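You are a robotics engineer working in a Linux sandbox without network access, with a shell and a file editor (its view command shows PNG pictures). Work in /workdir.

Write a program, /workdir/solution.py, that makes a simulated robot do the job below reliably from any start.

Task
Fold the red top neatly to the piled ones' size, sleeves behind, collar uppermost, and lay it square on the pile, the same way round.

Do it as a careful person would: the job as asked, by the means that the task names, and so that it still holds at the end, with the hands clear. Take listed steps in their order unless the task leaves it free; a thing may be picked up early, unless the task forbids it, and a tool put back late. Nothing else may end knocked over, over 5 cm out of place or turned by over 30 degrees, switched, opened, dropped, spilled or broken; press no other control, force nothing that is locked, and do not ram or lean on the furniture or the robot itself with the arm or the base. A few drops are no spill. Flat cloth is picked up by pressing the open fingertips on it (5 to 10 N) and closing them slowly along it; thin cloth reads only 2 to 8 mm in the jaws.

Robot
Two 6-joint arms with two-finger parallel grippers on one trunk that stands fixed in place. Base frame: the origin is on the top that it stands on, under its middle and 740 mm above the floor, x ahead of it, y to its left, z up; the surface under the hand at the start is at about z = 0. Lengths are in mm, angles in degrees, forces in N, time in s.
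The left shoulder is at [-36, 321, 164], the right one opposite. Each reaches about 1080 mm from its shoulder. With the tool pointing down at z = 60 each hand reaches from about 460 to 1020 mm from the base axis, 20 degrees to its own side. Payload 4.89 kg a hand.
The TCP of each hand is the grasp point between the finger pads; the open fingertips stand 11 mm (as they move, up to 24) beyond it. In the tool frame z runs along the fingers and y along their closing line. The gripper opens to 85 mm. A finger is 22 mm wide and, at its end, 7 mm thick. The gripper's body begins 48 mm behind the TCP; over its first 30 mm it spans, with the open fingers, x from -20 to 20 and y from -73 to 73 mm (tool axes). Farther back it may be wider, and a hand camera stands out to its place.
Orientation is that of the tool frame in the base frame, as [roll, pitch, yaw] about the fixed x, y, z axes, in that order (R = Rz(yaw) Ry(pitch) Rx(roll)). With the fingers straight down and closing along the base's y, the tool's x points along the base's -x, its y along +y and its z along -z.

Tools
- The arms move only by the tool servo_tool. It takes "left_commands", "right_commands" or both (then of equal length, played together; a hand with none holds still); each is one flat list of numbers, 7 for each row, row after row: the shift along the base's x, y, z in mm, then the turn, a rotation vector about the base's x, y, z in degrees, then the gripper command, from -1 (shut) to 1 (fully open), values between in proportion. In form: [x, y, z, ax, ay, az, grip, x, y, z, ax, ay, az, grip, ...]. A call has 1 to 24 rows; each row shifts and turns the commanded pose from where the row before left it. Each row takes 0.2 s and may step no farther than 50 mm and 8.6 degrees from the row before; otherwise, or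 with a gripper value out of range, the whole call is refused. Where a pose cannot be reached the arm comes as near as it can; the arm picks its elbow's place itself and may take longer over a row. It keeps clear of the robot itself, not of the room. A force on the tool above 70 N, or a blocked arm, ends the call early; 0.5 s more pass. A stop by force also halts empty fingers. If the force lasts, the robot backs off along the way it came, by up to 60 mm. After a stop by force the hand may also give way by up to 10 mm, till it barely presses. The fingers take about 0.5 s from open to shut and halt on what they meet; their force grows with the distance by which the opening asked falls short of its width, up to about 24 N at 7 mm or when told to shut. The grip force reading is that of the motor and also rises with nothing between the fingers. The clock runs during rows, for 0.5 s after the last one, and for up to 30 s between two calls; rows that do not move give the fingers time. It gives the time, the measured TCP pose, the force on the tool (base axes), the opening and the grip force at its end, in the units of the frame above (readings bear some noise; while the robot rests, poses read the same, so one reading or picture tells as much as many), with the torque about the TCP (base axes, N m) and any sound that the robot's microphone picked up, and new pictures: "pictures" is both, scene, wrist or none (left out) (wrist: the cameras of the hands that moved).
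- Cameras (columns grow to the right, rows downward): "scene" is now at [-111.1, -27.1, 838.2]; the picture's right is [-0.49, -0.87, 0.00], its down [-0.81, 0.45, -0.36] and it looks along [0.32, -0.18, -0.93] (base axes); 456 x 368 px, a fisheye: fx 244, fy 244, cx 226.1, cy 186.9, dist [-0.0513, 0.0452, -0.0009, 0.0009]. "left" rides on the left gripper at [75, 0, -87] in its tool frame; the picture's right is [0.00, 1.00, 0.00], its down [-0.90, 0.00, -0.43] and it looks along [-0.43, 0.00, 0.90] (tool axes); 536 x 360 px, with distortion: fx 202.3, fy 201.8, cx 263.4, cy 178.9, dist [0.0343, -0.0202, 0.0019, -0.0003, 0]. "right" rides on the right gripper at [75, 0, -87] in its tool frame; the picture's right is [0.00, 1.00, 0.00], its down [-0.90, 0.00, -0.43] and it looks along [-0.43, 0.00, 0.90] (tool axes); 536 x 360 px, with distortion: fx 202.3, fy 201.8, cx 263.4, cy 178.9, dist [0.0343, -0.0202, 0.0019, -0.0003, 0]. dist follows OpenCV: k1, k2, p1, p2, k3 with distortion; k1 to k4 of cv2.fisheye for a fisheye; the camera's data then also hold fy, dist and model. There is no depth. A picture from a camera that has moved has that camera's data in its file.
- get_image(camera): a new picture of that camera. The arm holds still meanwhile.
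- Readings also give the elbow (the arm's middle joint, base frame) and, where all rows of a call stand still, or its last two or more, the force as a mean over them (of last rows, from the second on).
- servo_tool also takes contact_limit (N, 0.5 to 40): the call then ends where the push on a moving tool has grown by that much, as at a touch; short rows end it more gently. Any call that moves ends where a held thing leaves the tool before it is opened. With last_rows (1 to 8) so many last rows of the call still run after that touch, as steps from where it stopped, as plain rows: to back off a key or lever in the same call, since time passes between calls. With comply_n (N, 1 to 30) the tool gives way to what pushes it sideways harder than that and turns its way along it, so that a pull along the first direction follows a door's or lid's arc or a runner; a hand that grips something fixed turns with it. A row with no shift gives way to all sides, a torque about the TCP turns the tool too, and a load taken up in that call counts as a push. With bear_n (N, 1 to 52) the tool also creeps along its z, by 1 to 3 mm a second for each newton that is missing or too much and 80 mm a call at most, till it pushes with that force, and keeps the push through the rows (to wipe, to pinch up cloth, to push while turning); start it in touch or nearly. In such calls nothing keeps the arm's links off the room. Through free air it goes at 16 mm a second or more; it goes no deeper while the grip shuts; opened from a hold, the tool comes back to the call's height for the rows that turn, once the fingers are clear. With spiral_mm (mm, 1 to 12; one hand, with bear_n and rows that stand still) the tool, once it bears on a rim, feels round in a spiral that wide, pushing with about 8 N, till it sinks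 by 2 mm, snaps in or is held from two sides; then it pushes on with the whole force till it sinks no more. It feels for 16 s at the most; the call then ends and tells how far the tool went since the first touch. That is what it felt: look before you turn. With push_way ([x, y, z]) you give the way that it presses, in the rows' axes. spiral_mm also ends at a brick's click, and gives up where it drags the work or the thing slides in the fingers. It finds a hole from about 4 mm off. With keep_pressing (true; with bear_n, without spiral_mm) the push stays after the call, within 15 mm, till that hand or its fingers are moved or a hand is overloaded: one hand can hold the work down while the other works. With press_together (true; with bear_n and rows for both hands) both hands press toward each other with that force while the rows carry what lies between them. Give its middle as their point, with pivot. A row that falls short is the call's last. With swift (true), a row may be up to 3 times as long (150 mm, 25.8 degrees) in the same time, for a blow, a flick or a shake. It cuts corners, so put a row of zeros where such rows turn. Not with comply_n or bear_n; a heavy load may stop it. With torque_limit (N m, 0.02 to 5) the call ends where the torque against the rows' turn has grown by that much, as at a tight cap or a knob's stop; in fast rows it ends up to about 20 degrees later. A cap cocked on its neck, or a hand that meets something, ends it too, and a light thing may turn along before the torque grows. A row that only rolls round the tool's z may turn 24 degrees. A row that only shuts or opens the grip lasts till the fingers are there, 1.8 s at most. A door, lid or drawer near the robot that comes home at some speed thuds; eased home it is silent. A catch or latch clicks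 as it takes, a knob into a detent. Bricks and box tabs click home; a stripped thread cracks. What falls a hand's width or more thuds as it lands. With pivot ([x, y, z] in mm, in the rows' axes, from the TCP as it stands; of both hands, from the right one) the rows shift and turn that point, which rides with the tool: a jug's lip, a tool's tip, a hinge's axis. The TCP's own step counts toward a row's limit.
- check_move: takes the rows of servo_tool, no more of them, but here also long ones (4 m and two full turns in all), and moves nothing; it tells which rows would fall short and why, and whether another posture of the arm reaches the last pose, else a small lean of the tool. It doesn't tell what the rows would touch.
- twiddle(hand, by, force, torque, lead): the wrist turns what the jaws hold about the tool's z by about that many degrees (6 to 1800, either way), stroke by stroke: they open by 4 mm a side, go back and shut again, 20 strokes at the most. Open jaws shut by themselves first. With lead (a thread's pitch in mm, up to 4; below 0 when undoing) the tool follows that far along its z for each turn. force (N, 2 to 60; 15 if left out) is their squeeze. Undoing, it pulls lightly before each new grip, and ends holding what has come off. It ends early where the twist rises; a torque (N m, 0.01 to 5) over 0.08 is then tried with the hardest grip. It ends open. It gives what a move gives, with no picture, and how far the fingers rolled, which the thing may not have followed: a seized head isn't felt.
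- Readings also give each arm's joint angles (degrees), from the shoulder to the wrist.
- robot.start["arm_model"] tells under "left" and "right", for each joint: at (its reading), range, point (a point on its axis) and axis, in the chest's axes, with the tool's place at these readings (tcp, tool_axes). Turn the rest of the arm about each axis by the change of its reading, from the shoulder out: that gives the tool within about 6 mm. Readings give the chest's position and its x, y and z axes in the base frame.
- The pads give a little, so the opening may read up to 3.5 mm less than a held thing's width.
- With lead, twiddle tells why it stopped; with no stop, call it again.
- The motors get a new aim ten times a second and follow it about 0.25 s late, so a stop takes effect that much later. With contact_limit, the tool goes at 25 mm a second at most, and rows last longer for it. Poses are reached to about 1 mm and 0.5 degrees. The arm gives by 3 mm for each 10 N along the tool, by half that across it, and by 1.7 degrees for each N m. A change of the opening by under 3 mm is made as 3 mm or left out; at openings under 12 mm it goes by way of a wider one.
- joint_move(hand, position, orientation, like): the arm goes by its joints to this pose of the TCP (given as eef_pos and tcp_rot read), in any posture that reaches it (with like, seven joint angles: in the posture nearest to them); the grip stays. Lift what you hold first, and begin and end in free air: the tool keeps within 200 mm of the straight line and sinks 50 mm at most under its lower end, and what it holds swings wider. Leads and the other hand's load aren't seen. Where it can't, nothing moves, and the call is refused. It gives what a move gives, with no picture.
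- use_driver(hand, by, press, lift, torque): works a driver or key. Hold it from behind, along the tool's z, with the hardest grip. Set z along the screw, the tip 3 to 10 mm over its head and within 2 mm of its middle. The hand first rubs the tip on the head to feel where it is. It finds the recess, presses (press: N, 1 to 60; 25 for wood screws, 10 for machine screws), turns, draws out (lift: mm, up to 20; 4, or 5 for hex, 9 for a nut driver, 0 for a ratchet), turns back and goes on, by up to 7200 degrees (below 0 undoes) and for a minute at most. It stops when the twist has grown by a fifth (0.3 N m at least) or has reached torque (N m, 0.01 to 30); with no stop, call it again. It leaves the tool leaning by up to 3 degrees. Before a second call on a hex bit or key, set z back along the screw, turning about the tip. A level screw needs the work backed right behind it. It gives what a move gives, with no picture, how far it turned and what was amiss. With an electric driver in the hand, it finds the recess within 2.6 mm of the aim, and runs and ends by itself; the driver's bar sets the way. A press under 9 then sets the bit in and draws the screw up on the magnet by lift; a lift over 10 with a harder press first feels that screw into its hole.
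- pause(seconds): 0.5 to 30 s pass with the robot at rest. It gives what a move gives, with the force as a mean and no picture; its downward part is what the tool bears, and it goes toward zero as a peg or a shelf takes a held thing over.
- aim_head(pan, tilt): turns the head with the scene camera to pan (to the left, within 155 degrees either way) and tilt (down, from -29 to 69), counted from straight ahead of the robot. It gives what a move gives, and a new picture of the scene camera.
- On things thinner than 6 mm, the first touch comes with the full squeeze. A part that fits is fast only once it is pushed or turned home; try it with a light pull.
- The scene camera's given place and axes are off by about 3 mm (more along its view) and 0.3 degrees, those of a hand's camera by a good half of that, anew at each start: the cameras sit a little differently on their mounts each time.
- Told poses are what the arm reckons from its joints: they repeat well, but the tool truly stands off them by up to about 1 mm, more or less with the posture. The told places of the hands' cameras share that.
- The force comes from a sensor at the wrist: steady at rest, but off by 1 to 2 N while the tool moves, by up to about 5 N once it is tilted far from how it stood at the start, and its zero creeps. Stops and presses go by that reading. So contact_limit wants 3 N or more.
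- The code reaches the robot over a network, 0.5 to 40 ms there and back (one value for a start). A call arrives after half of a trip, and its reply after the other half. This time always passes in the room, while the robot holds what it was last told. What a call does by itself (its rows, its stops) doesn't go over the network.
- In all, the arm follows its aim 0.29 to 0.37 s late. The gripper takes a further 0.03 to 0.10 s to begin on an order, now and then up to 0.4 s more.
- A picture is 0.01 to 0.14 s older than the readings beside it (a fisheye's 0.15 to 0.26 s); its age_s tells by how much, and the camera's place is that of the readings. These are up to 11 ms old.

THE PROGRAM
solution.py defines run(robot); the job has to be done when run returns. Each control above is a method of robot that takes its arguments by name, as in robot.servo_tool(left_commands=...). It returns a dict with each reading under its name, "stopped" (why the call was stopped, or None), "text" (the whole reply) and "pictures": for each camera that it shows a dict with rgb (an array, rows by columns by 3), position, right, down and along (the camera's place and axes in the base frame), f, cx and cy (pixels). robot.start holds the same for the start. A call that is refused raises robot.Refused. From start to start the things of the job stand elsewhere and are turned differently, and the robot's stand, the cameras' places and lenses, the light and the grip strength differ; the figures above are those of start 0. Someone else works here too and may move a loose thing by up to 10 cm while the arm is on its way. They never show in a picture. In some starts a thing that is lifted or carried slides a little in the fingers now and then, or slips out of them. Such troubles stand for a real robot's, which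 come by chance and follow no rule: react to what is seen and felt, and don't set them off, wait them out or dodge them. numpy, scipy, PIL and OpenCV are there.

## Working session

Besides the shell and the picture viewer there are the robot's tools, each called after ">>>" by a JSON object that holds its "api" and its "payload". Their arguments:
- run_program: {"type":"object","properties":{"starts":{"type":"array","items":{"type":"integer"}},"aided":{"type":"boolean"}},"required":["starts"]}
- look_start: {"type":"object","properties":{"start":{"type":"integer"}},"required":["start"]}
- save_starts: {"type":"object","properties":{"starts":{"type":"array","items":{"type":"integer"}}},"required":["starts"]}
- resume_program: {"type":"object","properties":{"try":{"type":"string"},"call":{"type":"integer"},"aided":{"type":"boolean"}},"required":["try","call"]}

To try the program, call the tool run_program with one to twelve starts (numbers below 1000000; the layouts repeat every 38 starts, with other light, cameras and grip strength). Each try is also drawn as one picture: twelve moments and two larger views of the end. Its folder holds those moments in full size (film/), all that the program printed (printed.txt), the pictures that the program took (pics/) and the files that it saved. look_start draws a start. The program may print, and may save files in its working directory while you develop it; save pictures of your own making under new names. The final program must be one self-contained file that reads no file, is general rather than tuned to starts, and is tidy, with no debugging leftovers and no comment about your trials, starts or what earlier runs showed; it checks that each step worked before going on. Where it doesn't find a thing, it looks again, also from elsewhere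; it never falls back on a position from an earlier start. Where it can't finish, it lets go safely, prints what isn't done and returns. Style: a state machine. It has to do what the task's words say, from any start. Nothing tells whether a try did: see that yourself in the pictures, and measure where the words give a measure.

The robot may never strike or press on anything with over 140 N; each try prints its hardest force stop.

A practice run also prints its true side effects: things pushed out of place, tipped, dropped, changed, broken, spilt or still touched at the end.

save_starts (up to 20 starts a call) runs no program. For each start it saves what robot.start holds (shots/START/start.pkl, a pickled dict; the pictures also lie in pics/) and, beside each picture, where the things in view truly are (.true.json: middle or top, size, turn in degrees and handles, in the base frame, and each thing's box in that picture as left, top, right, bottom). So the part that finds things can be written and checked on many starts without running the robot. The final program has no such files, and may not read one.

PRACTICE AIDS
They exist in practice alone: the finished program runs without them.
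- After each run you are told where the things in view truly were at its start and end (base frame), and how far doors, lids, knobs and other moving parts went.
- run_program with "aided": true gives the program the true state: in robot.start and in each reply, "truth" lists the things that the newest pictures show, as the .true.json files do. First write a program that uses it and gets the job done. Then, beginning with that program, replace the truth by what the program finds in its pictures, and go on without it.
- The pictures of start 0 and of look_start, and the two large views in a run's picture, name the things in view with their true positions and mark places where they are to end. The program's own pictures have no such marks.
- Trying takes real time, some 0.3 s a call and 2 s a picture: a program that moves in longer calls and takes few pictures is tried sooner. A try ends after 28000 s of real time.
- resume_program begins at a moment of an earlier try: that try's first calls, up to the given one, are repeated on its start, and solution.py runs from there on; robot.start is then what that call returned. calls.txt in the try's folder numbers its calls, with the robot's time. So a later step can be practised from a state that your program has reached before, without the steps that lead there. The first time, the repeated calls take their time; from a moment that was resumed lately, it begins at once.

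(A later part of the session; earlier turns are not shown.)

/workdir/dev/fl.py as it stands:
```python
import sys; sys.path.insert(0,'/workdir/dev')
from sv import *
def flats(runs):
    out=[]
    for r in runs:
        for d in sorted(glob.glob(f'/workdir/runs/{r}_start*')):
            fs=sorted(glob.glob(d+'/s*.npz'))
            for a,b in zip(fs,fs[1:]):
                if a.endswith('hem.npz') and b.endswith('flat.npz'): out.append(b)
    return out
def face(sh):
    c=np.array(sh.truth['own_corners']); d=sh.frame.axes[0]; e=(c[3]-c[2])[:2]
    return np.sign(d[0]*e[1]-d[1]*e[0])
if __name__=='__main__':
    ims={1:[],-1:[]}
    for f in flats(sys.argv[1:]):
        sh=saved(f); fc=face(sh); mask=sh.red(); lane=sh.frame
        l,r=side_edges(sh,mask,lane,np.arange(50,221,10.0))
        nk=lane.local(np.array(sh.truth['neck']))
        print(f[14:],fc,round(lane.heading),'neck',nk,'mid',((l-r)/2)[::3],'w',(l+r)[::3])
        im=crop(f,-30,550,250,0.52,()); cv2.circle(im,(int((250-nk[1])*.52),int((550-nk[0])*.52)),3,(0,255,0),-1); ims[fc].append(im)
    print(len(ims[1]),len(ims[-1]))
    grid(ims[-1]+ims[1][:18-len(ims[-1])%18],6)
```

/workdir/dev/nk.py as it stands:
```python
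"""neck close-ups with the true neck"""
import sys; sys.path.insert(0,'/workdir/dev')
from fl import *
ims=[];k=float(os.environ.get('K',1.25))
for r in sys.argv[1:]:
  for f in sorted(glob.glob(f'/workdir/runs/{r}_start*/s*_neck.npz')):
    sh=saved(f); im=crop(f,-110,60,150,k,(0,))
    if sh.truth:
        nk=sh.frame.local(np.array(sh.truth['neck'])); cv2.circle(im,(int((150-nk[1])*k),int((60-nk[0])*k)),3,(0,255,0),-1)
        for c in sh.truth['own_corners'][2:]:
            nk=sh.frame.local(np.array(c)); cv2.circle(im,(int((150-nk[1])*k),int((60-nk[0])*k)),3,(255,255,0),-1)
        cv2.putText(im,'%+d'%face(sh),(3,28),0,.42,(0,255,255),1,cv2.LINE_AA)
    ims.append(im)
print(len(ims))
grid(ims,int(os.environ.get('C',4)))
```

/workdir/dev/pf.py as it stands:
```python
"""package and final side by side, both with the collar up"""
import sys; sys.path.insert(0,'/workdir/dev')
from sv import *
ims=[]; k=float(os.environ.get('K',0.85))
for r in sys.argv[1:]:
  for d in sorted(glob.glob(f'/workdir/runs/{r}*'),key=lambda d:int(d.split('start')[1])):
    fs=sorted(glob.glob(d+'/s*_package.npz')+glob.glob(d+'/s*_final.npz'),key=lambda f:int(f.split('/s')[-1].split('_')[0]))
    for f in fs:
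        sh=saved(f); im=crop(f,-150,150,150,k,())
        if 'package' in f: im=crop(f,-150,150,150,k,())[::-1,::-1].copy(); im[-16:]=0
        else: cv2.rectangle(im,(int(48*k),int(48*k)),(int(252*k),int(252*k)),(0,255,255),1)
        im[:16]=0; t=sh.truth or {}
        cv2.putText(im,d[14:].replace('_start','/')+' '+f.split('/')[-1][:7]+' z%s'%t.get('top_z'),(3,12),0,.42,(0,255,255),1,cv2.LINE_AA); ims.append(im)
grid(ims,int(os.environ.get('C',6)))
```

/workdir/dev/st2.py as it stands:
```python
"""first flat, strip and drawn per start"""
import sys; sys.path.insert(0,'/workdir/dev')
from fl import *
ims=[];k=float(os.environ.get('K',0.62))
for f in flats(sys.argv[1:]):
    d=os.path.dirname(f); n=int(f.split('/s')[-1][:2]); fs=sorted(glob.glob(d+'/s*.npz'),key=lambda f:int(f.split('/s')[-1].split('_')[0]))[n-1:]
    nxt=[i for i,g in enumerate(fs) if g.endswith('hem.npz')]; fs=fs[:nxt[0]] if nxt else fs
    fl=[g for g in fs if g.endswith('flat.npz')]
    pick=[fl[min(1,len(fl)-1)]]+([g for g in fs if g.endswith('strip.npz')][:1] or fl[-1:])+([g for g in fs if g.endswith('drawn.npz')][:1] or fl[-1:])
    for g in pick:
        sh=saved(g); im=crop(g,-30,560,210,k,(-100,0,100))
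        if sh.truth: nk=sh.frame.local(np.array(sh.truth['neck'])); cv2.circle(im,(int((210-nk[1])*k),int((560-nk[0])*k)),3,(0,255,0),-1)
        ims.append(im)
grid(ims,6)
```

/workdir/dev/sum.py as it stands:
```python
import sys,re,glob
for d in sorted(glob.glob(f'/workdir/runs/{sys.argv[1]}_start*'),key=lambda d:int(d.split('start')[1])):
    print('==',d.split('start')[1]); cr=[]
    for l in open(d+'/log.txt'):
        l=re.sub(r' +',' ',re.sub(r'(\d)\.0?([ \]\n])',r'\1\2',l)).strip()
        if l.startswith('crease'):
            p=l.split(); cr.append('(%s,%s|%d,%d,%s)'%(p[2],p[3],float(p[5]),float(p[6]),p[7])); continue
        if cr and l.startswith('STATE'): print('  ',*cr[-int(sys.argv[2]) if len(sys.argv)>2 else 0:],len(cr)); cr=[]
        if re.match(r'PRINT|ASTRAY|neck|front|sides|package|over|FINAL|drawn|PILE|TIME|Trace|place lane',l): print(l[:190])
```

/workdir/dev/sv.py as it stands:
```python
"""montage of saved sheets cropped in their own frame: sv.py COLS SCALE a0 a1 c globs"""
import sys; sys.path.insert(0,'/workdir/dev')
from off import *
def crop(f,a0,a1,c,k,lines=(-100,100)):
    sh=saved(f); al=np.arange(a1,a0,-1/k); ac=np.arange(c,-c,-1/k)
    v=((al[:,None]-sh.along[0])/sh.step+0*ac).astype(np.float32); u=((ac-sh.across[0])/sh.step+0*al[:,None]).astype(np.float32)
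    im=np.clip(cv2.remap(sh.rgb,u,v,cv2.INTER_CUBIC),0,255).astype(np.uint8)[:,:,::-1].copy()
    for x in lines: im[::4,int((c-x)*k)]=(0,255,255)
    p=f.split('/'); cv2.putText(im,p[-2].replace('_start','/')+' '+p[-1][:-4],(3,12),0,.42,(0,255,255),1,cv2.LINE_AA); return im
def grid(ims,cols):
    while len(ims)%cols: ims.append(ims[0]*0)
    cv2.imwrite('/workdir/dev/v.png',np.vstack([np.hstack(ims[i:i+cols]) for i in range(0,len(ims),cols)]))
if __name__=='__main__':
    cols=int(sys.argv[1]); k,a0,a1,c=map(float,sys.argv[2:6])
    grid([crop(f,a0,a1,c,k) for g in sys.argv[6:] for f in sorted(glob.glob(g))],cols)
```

```bash
cd /workdir; sed -i "s/r'PRINT|ASTRAY|neck|front|sides|package|over|FINAL|drawn|PILE|TIME|Trace|place lane'/r'PRINT|ASTRAY|flat|neck|sides|shoulders|pull -?[0-9.]+\$|measured|package|at |FINAL|drawn|PILE|TIME|Trace|face|tips'/" dev/sum.py; python3 dev/sum.py 033; K=1.25 C=4 python3 dev/pf.py 033; cp dev/v.png dev/v2.png; python3 dev/st2.py 033
```

```text
== 0
flat [398 -0] -1.1 length 408 width 314
tips 13.6 27 9.5 25
face 35.9
neck [261 26] true [260 25] front False TRUE -1
   (34,10|315,-30,125) (6,-14|350,-101,100) 2
   (59,53|315,-30,125) (44,41|275,-98,100) (20,31|284,-150,100) (5,8|251,-196,100) (-1,0|242,-207,100) 5
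sides [ 96 99 101 102 104 104 104 104 102 99 96 92 95 99 101 99 98] [ 94 97 100 103 106 107 109 109 109 106 101 95 89 80 72 63 53] true neck [404 0]
shoulders 54 [315 375] hang 350
pull 1.1
pull 2.4
drawn 470 lower [150 0] 0 hem 70 width 0
measured 181 200.7 [-100 -112] [ 92 102] fill 87.8
package 1.8 192.2 213.7 out 11.7 pile 195 183.6
at [ 5 -14] ['it is not the size of the pile']
measured 190 207.6 [ -96 -105] [106 106] fill 92.2
package 0.9 202.6 211.1 out 11.4 pile 195 183.6
FINAL [7 0] astray [11 14] ['it is not the size of the pile'] true neck [90 -2]
PRINT Done.
== 3
flat [404 18] 3.2 length 402 width 304
tips 11.4 -7 12.1 -6
face 25.2
neck [264 -7] true [264 -7] front False TRUE -1
   (39,45|315,-30,125) (35,30|275,-100,100) (12,7|290,-152,100) (2,0|305,-175,100) 4
   (58,56|315,-30,125) (42,42|275,-98,100) (18,22|275,-150,100) (4,4|263,-189,100) (0,-2|263,-197,100) 5
sides [ 93 98 101 102 101 101 101 99 99 98 98 99 98 99 99 97 95] [92 97 98 98 97 97 95 95 95 94 94 94 95 94 94 95 95] true neck [404 -1]
shoulders 65 [368 364] hang 376
pull 0.8
pull 2.1
drawn 470 lower [133 -9] 0 hem 9 width 200
measured 204.6 203.8 [-102 -104] [103 102] fill 95.9
package -0.4 205.3 206.5 out 2.4 pile 194 183.9
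at [ 2 -1] []
measured 200.3 200.4 [-101 -101] [108 103] fill 93.6
package -1.6 209.5 203.2 out 8.3 pile 194 183.9
FINAL [ 4 -4] astray [12 13] [] true neck [79 12]
PRINT Done.
== 5
flat [397 2] 0 length 382 width 322
tips 13.2 -10 12.6 -11
face 51.7
neck [262 -10] true [262 -10] front False TRUE -1
   (54,34|315,-30,125) (22,10|350,-98,100) (12,8|350,-145,100) (2,2|350,-170,100) 4
   (61,25|315,-30,125) (35,8|350,-98,100) (22,6|350,-150,100) (5,3|350,-195,100) (2,3|350,-206,100) 5
sides [ 87 92 100 101 101 99 95 87 89 92 93 95 95 96 98 98 98] [ 91 100 106 104 103 103 103 101 100 96 95 97 98 98 95 100 103] true neck [403 1]
shoulders 65 [364 366] hang 344
pull 0.9
pull 2.8
drawn 470 lower [154 3] 2.6 hem -2 width 209
measured 201.6 204.5 [-109 -103] [102 106] fill 91.1
package -3.1 210.9 209.6 out 8.1 pile 193.6 185.3
at [-2 -1] []
measured 200.7 207.1 [-105 -106] [118 106] fill 87.4
package -4.3 222.6 211.8 out 17.4 pile 193.6 185.3
FINAL [ 1 -5] astray [15 18] ['it is not the size of the pile', 'a part of it sticks out'] true neck [63 8]
PRINT Done.
== 7
flat [397 23] 2.9 length 393 width 314
tips 13.6 11 3.4 16
face 29
neck [259 11] true [259 13] front False TRUE -1
PRINT take_cuff: a cuff is not to be seen
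flat [376 -27] -4 length 375 width 291
tips 8.1 11 10.8 1
face 94.6
neck [240 6] true [240 3] front False TRUE 1
   (59,48|315,-30,125) (35,21|275,-98,100) (3,-3|310,-150,100) 3
   (64,56|315,-30,125) (46,56|275,-97,100) (28,28|235,-149,100) (8,-2|235,-201,100) (-4,-10|265,-220,100) 5
ASTRAY left 39 [ 202 -261 98] [11 72]
PRINT lay_sleeve: a move was stopped: stopped in row 7 (left hand): the arm was blocked (arm near the other arm); the commanded pose is now the measured one
ASTRAY left 793 [450 470 330] [0 0]
TIME UP
== 8
ASTRAY right 571 [ 370 -229 529] [4 6]
PRINT hand_over: the cloth slipped out of the fingers
flat [384 20] 1.4 length 392 width 296
tips 7.6 7 3.8 25
face 25.6
neck [250 7] true [248 5] front False TRUE -1
   (60,59|315,-30,125) (53,57|275,-98,100) (33,34|235,-150,100) (0,1|232,-201,100) 4
   (60,56|315,-30,125) (44,52|275,-98,100) (24,26|235,-150,100) (4,-4|229,-199,100) (0,-8|253,-210,100) 5
sides [ 89 96 101 104 104 99 98 95 93 92 90 90 90 90 89 90 96] [ 92 104 110 113 113 112 110 107 102 92 95 101 101 98 103 100 88] true neck [405 -2]
shoulders 65 [361 345] hang 339
pull 0.7
pull 0.5
pull 1.5
drawn 470 lower [161 6] -6.7 hem -1 width 205
measured 195.2 216.6 [-101 -111] [ 99 111] fill 89.8
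package 5.4 200.7 221.9 out 3.8 pile 193.6 184
at [-3 -2] ['it is not the size of the pile']
measured 195 209.9 [ -98 -108] [107 108] fill 91.2
package -0.3 204.5 215.7 out 9.2 pile 193.6 184
FINAL [0 1] astray [ 6 17] ['it is not the size of the pile'] true neck [75 1]
PRINT Done.
== 25
flat [403 16] 1.4 length 418 width 319
tips 12.5 13 4.2 28
face 33.2
neck [266 13] true [265 12] front False TRUE -1
   (58,57|315,-30,125) (44,44|275,-98,100) (24,22|275,-150,100) (0,-4|281,-199,100) 4
   (70,84|315,-30,125) (52,65|275,-97,100) (32,32|235,-149,100) (8,0|235,-200,100) (-2,-12|259,-218,100) 5
sides [ 96 99 101 102 102 102 101 99 99 98 96 95 94 93 90 89 86] [88 92 94 95 95 95 95 94 91 89 89 89 91 88 92 97 86] true neck [403 -0]
shoulders 65 [368 346] hang 372
pull 0.4
pull 1.4
drawn 470 lower [130 7] 1 hem 2 width 193.5
measured 197.9 192.7 [-100 -98] [100 98] fill 96.2
package -0.8 199.7 195.2 out 1.2 pile 193.7 183.6
at [2 1] []
measured 192.7 192.2 [-98 -99] [110 98] fill 89.9
package 1.2 207.4 196.9 out 13.5 pile 193.7 183.6
FINAL [3 2] astray [10 9] [] true neck [91 -6]
PRINT Done.
```

View /workdir/dev/v2.png

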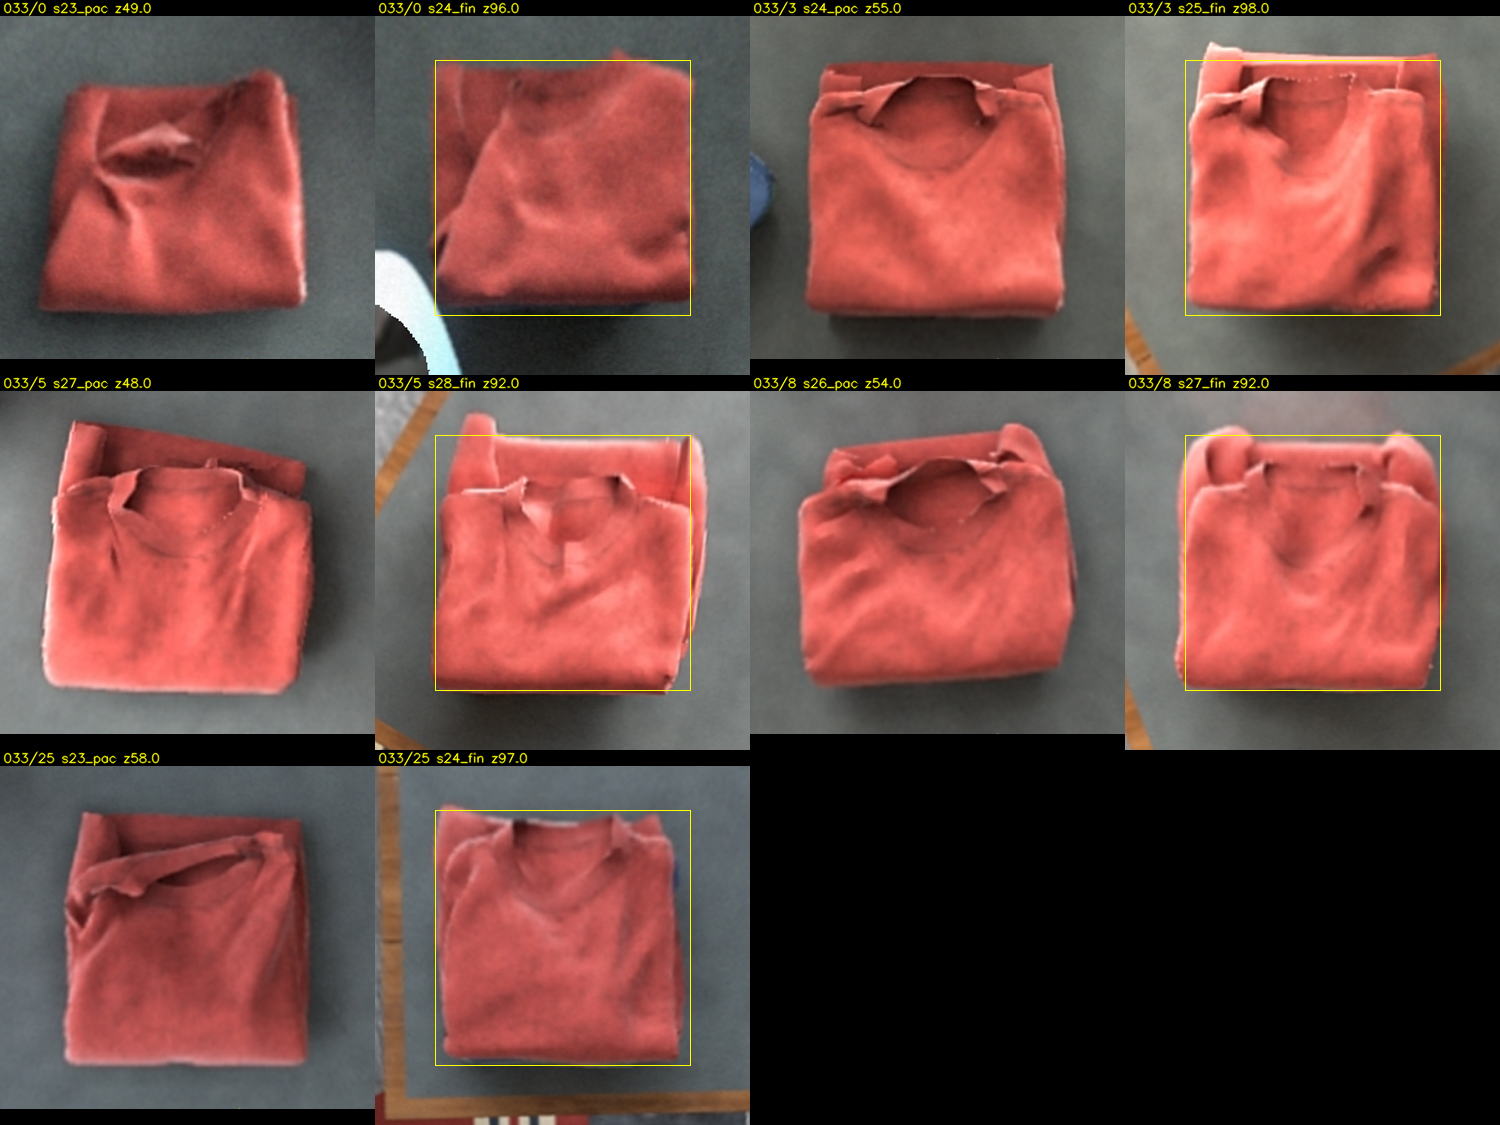

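View /workdir/dev/v.png

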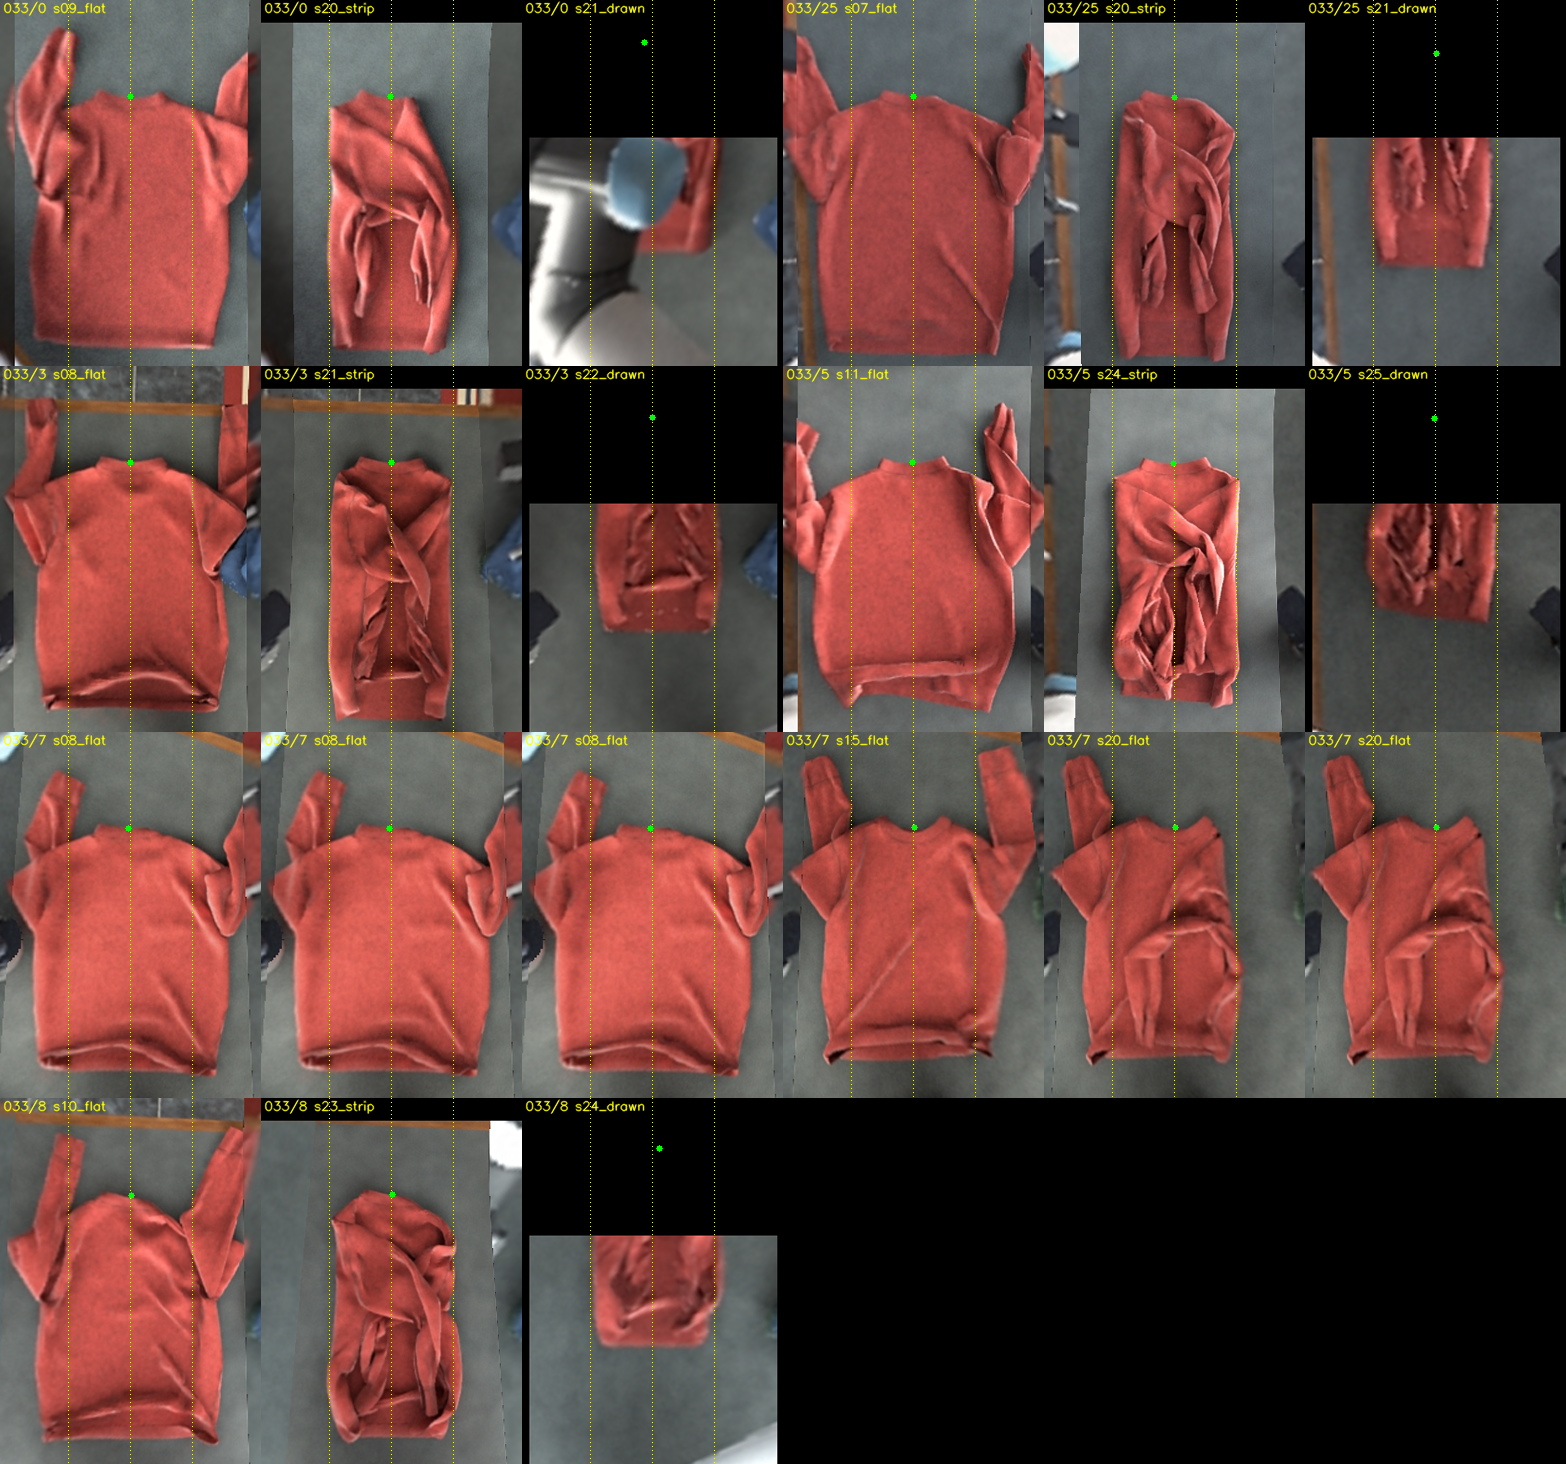

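```bash
cd /workdir; grep -v "^      T" runs/033_start7/log.txt | awk '/STATE lay_sleeve/{n++} n==2' | cut -c1-260 | head -40; python3 dev/nk.py 033; grep -E "^pile|place" runs/033_start7/log.txt | cut -c1-150; grep "^cuff" runs/033_*/log.txt
```

```text
STATE lay_sleeve
#102 servo12 t=239.8 r=1896 [ 216. -246.   43.] w4.0 f[-0. -1. -1.] [ 449. -470.  341.] w85.1 f[-0. -0.  0.]
#103 servo7 t=241.7 r=1910 [ 211. -242.   76.] w50.5 f[-0. -1. -2.] [ 449. -470.  341.] w85.1 f[ 0. -0.  0.] stops so far: 1 stopped in row 7 (left hand): the arm was blocked (arm near the other arm); the commanded pose is now the measured one
ASTRAY left 39 [ 202. -261.   98.] [11. 72.]
PRINT lay_sleeve: a move was stopped: stopped in row 7 (left hand): the arm was blocked (arm near the other arm); the commanded pose is now the measured one
STATE start_over
#104 servo1 t=242.6 r=1917 [ 211. -242.   77.] w50.5 f[-0. -1. -1.] [ 449. -470.  341.] w85.1 f[-0. -0. -0.] stops so far: 1
  plan 242 -30 -30.2 fingers/shoulder left 1 13 [ 204. -259.  115.] [ 8. 39.] [ 57.  23. 113. 167. 116. -35.]
#105 servo9 t=243.9 r=1925 [ 210. -243.  101.] w50.5 f[-0. -2. -2.] [ 449. -470.  341.] w85.1 f[-0. -0.  0.] left hand out of reach, approached as far as the arm can: row 1 (row 1: the arm would meet the other arm; short by 27.0 mm and 11.0 degrees) stops so f
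ASTRAY left 793 [450. 470. 330.] [0. 0.]
#106 joint0 t=247.5 r=1928 [450. 470. 351.] w50.5 f[-0. -0.  0.] [ 449. -470.  341.] w85.1 f[-0. -0. -0.] stops so far: 1
STATE take_heap
   pile shift [ 4. -6.]
   plans [('left', 261, -9), ('right', -43, 21), ('left', -51, 40), ('right', -43, 40), ('left', -50, 40), ('right', -42, 40), ('left', 706, -64), ('right', -33, 31), ('left', 0, 40), ('right', 8, 26)]
#108 servo11 t=251.2 r=1939 [357.  -1.  46.] w60.4 f[-2.  0.  1.] [ 449. -470.  341.] w85.1 f[-0.  0.  0.] stops so far: 1
#109 servo4 t=253.4 r=1962 [358.  -2.  29.] w8.9 f[-0. -2. 12.] [ 449. -470.  341.] w85.1 f[-0. -0.  0.] stops so far: 1
STATE hand_over
#110 servo24 t=259.3 r=2013 [280. 249. 374.] w7.3 f[-0. -1.  0.] [ 449. -470.  341.] w85.1 f[-0. -0.  0.] stops so far: 1
#111 servo1 t=260.1 r=2018 [280. 249. 374.] w7.3 f[-0. -1. -0.] [ 449. -470.  341.] w85.1 f[-0. -0.  0.] stops so far: 1
tip [136.  26.] -3 height 350
hang 585.4
   plans [('right', 0, 40)]
#112 servo7 t=262.4 r=2029 [281. 250. 373.] w7.3 f[-0. -0. -0.] [197.  42.  46.] w64.0 f[0. 0. 0.] stops so far: 1
#113 servo4 t=264.5 r=2041 [281. 249. 373.] w7.3 f[-1. -0.  0.] [197.  42.  26.] w5.3 f[0. 0. 0.] stops so far: 1
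STATE hand_over
#114 servo3 t=265.8 r=2051 [281. 249. 373.] w7.3 f[-1. -0. -0.] [197.  42. 244.] w5.3 f[-0.  0. -0.] stops so far: 1
#115 servo1 t=266.8 r=2058 [265. 150. 373.] w7.3 f[0. 0. 0.] [197.  42. 244.] w5.3 f[ 0. -0. -0.] stops so far: 1
#116 servo1 t=268.3 r=2072 [265. 149. 368.] w60.1 f[-1. -0.  1.] [197.  42. 244.] w5.3 f[ 0. -0. -0.] stops so far: 1
#117 servo6 t=270.2 r=2085 [450. 470. 348.] w60.1 f[ 0. -1.  2.] [197.  42. 244.] w5.3 f[-0. -0. -0.] stops so far: 1
#118 servo21 t=275.3 r=2133 [450. 470. 348.] w60.1 f[-0. -0.  1.] [ 352. -229.  555.] w5.3 f[-0.  0. -1.] stops so far: 1
tip [-26. -40.] 40 height 530
hang 928.0
   plans [('left', 0, 25)]
#119 servo7 t=277.5 r=2147 [138.  96.  44.] w64.0 f[-0. -1.  1.] [ 352. -229.  554.] w5.3 f[ 0.  0. -1.] stops so far: 1
#120 servo4 t=279.6 r=2161 [139.  96.  24.] w4.0 f[-1. -0.  2.] [ 352. -229.  554.] w5.3 f[ 0.  1. -1.] stops so far: 1
STATE stretch
#121 servo9 t=282.2 r=2189 [381. 324. 493.] w4.0 f[-0. -1.  0.] [ 382. -364.  495.] w5.3 f[ 0.  0. -1.] stops so far: 1
#122 servo1 t=283.1 r=2196 [380. 350. 493.] w4.0 f[-0. -2.  1.] [ 382. -391.  496.] w5.3 f[ 0.  1. -0.] stops so far: 1
   pull 742.0 0.7
#123 servo1 t=283.9 r=2203 [380. 376. 493.] w4.0 f[-1. -2.  1.] [ 382. -416.  495.] w5.3 f[ 0.  1. -1.] stops so far: 1
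7
STATE choose_places
pile Pile(frame=Frame(origin=([ 534., -183.]), heading=(238.3872408548001)), length=(192.84529612070344), width=(184.60397826750662), height=50.0) 35.
place lane 1 [ 120. -280.] 60.0 11
place lane -1 [460. 120.] -127.5 14
place trail left [ 180. -120.] 75.0 2
place trail right [160. 100.] -60.0 3
place hem [340. -20.] 180.0 1
runs/033_start0/log.txt:cuff -1 [ 451. -184.] [ 472. -200.] 157.1
runs/033_start0/log.txt:cuff 1 [490. 111.] [516. 112.] 162.2
runs/033_start25/log.txt:cuff -1 [ 463. -190.] [ 490. -186.] -166.5
runs/033_start25/log.txt:cuff 1 [476. 177.] [502. 186.] -168.0
runs/033_start3/log.txt:cuff -1 [ 463. -169.] [ 484. -186.] 174.4
runs/033_start3/log.txt:cuff 1 [475. 149.] [496. 168.] -176.1
runs/033_start5/log.txt:cuff -1 [ 472. -142.] [ 500. -140.] 177.1
runs/033_start5/log.txt:cuff 1 [459. 194.] [484. 204.] -172.6
runs/033_start7/log.txt:cuff -1 [ 512. -137.] [ 536. -142.] -167.8
runs/033_start7/log.txt:cuff 1 [498. 147.] [522. 138.] -171.6
runs/033_start8/log.txt:cuff -1 [ 492. -184.] [ 510. -206.] 150.7
runs/033_start8/log.txt:cuff 1 [479. 103.] [504. 112.] 171.0
```

View /workdir/dev/v.png

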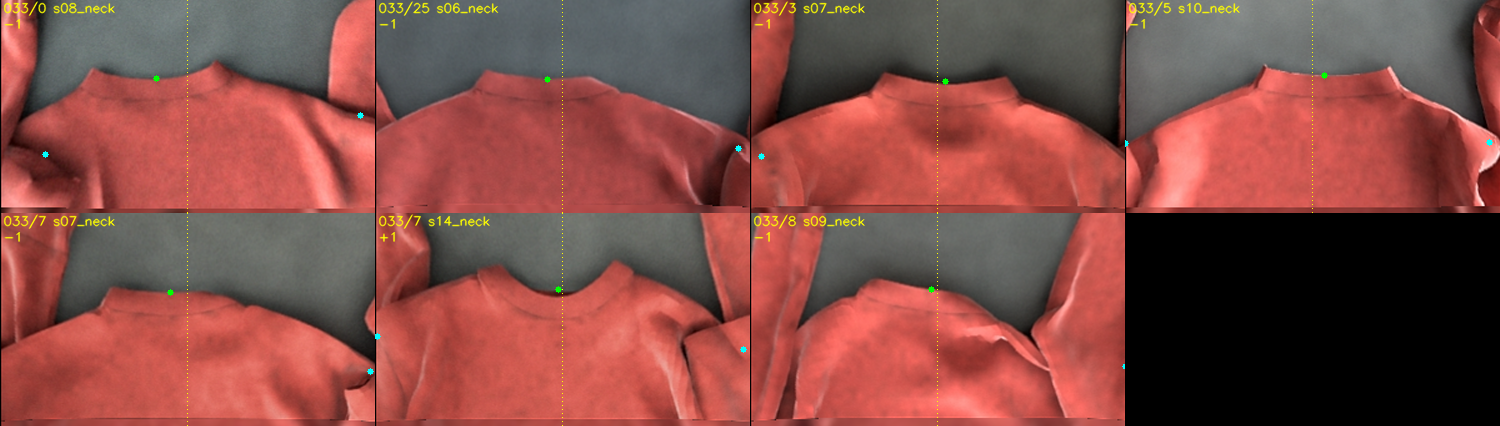

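```bash
cd /workdir; grep -H "^hem" runs/03[23]_*/log.txt | cut -c6-100; python3 dev/sv.py 4 1.0 -110 150 200 'runs/033_*/s*_hem.npz' 'runs/032_start[357]/s*_hem.npz' 'runs/032_start10/s*_hem.npz' 'runs/032_start26/s*_hem.npz'; grep -v "^      T" runs/033_start5/log.txt | awk '/STATE take_hem/{n++} /STATE read_face/{n=0} n==1' | cut -c1-200
```

```text
032_start10/log.txt:hem [336. -21.] 178 268 0.9
032_start26/log.txt:hem [334.  -5.] 180 275 0.6
032_start3/log.txt:hem [338.  22.] 180 268 1.3
032_start5/log.txt:hem [399. -20.] 179 271 0.7
032_start7/log.txt:hem [332.  15.] 176 274 0.4
032_start8/log.txt:hem [360. -20.] 179 266 1.6
032_start8/log.txt:hem [384.  -6.] 178 272 0.7
033_start0/log.txt:hem [636.   2.] 182 272 0.7
033_start25/log.txt:hem [406. -22.] 179 270 1.0
033_start3/log.txt:hem [334.  -2.] 182 272 0.9
033_start5/log.txt:hem [424. -14.] 181 279 0.2
033_start7/log.txt:hem [347. -20.] 179 274 0.5
033_start7/log.txt:hem [354. -28.] 179 278 0.8
033_start8/log.txt:hem [382.  -5.] 180 269 1.0
STATE take_hem
#50 servo14 t=116.9 r=1080 [450. 471. 349.] w55.4 f[-0. -0.  0.] [359. -20. 313.] w85.1 f[ 0. -0. -0.]
hem [424. -14.] 181 279 0.2
   pile shift [1. 5.]
   plans [('left+right', 15, 16)]
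#51 servo6 t=119.7 r=1084 [412. 105.  49.] w42.2 f[0. 0. 1.] [ 416. -132.   48.] w41.9 f[ 0. -0.  0.]
#52 servo4 t=121.1 r=1092 [413. 104.  26.] w2.0 f[-1. -0.  6.] [ 415. -132.   26.] w2.3 f[0. 0. 6.]
#53 servo24 t=126.8 r=1137 [470.  43. 377.] w1.7 f[ 0.  0. -0.] [ 304. -124.  378.] w2.3 f[ 0. -0.  0.]
#54 servo13 t=130.2 r=1176 [204. 305.  46.] w1.7 f[ 0. -1. -0.] [ 43. 139.  47.] w2.3 f[ 1. -1.  1.]
#55 servo5 t=131.9 r=1193 [218. 291. 136.] w29.7 f[-0. -1. -0.] [ 56. 123. 138.] w30.4 f[1. 0. 1.]
```

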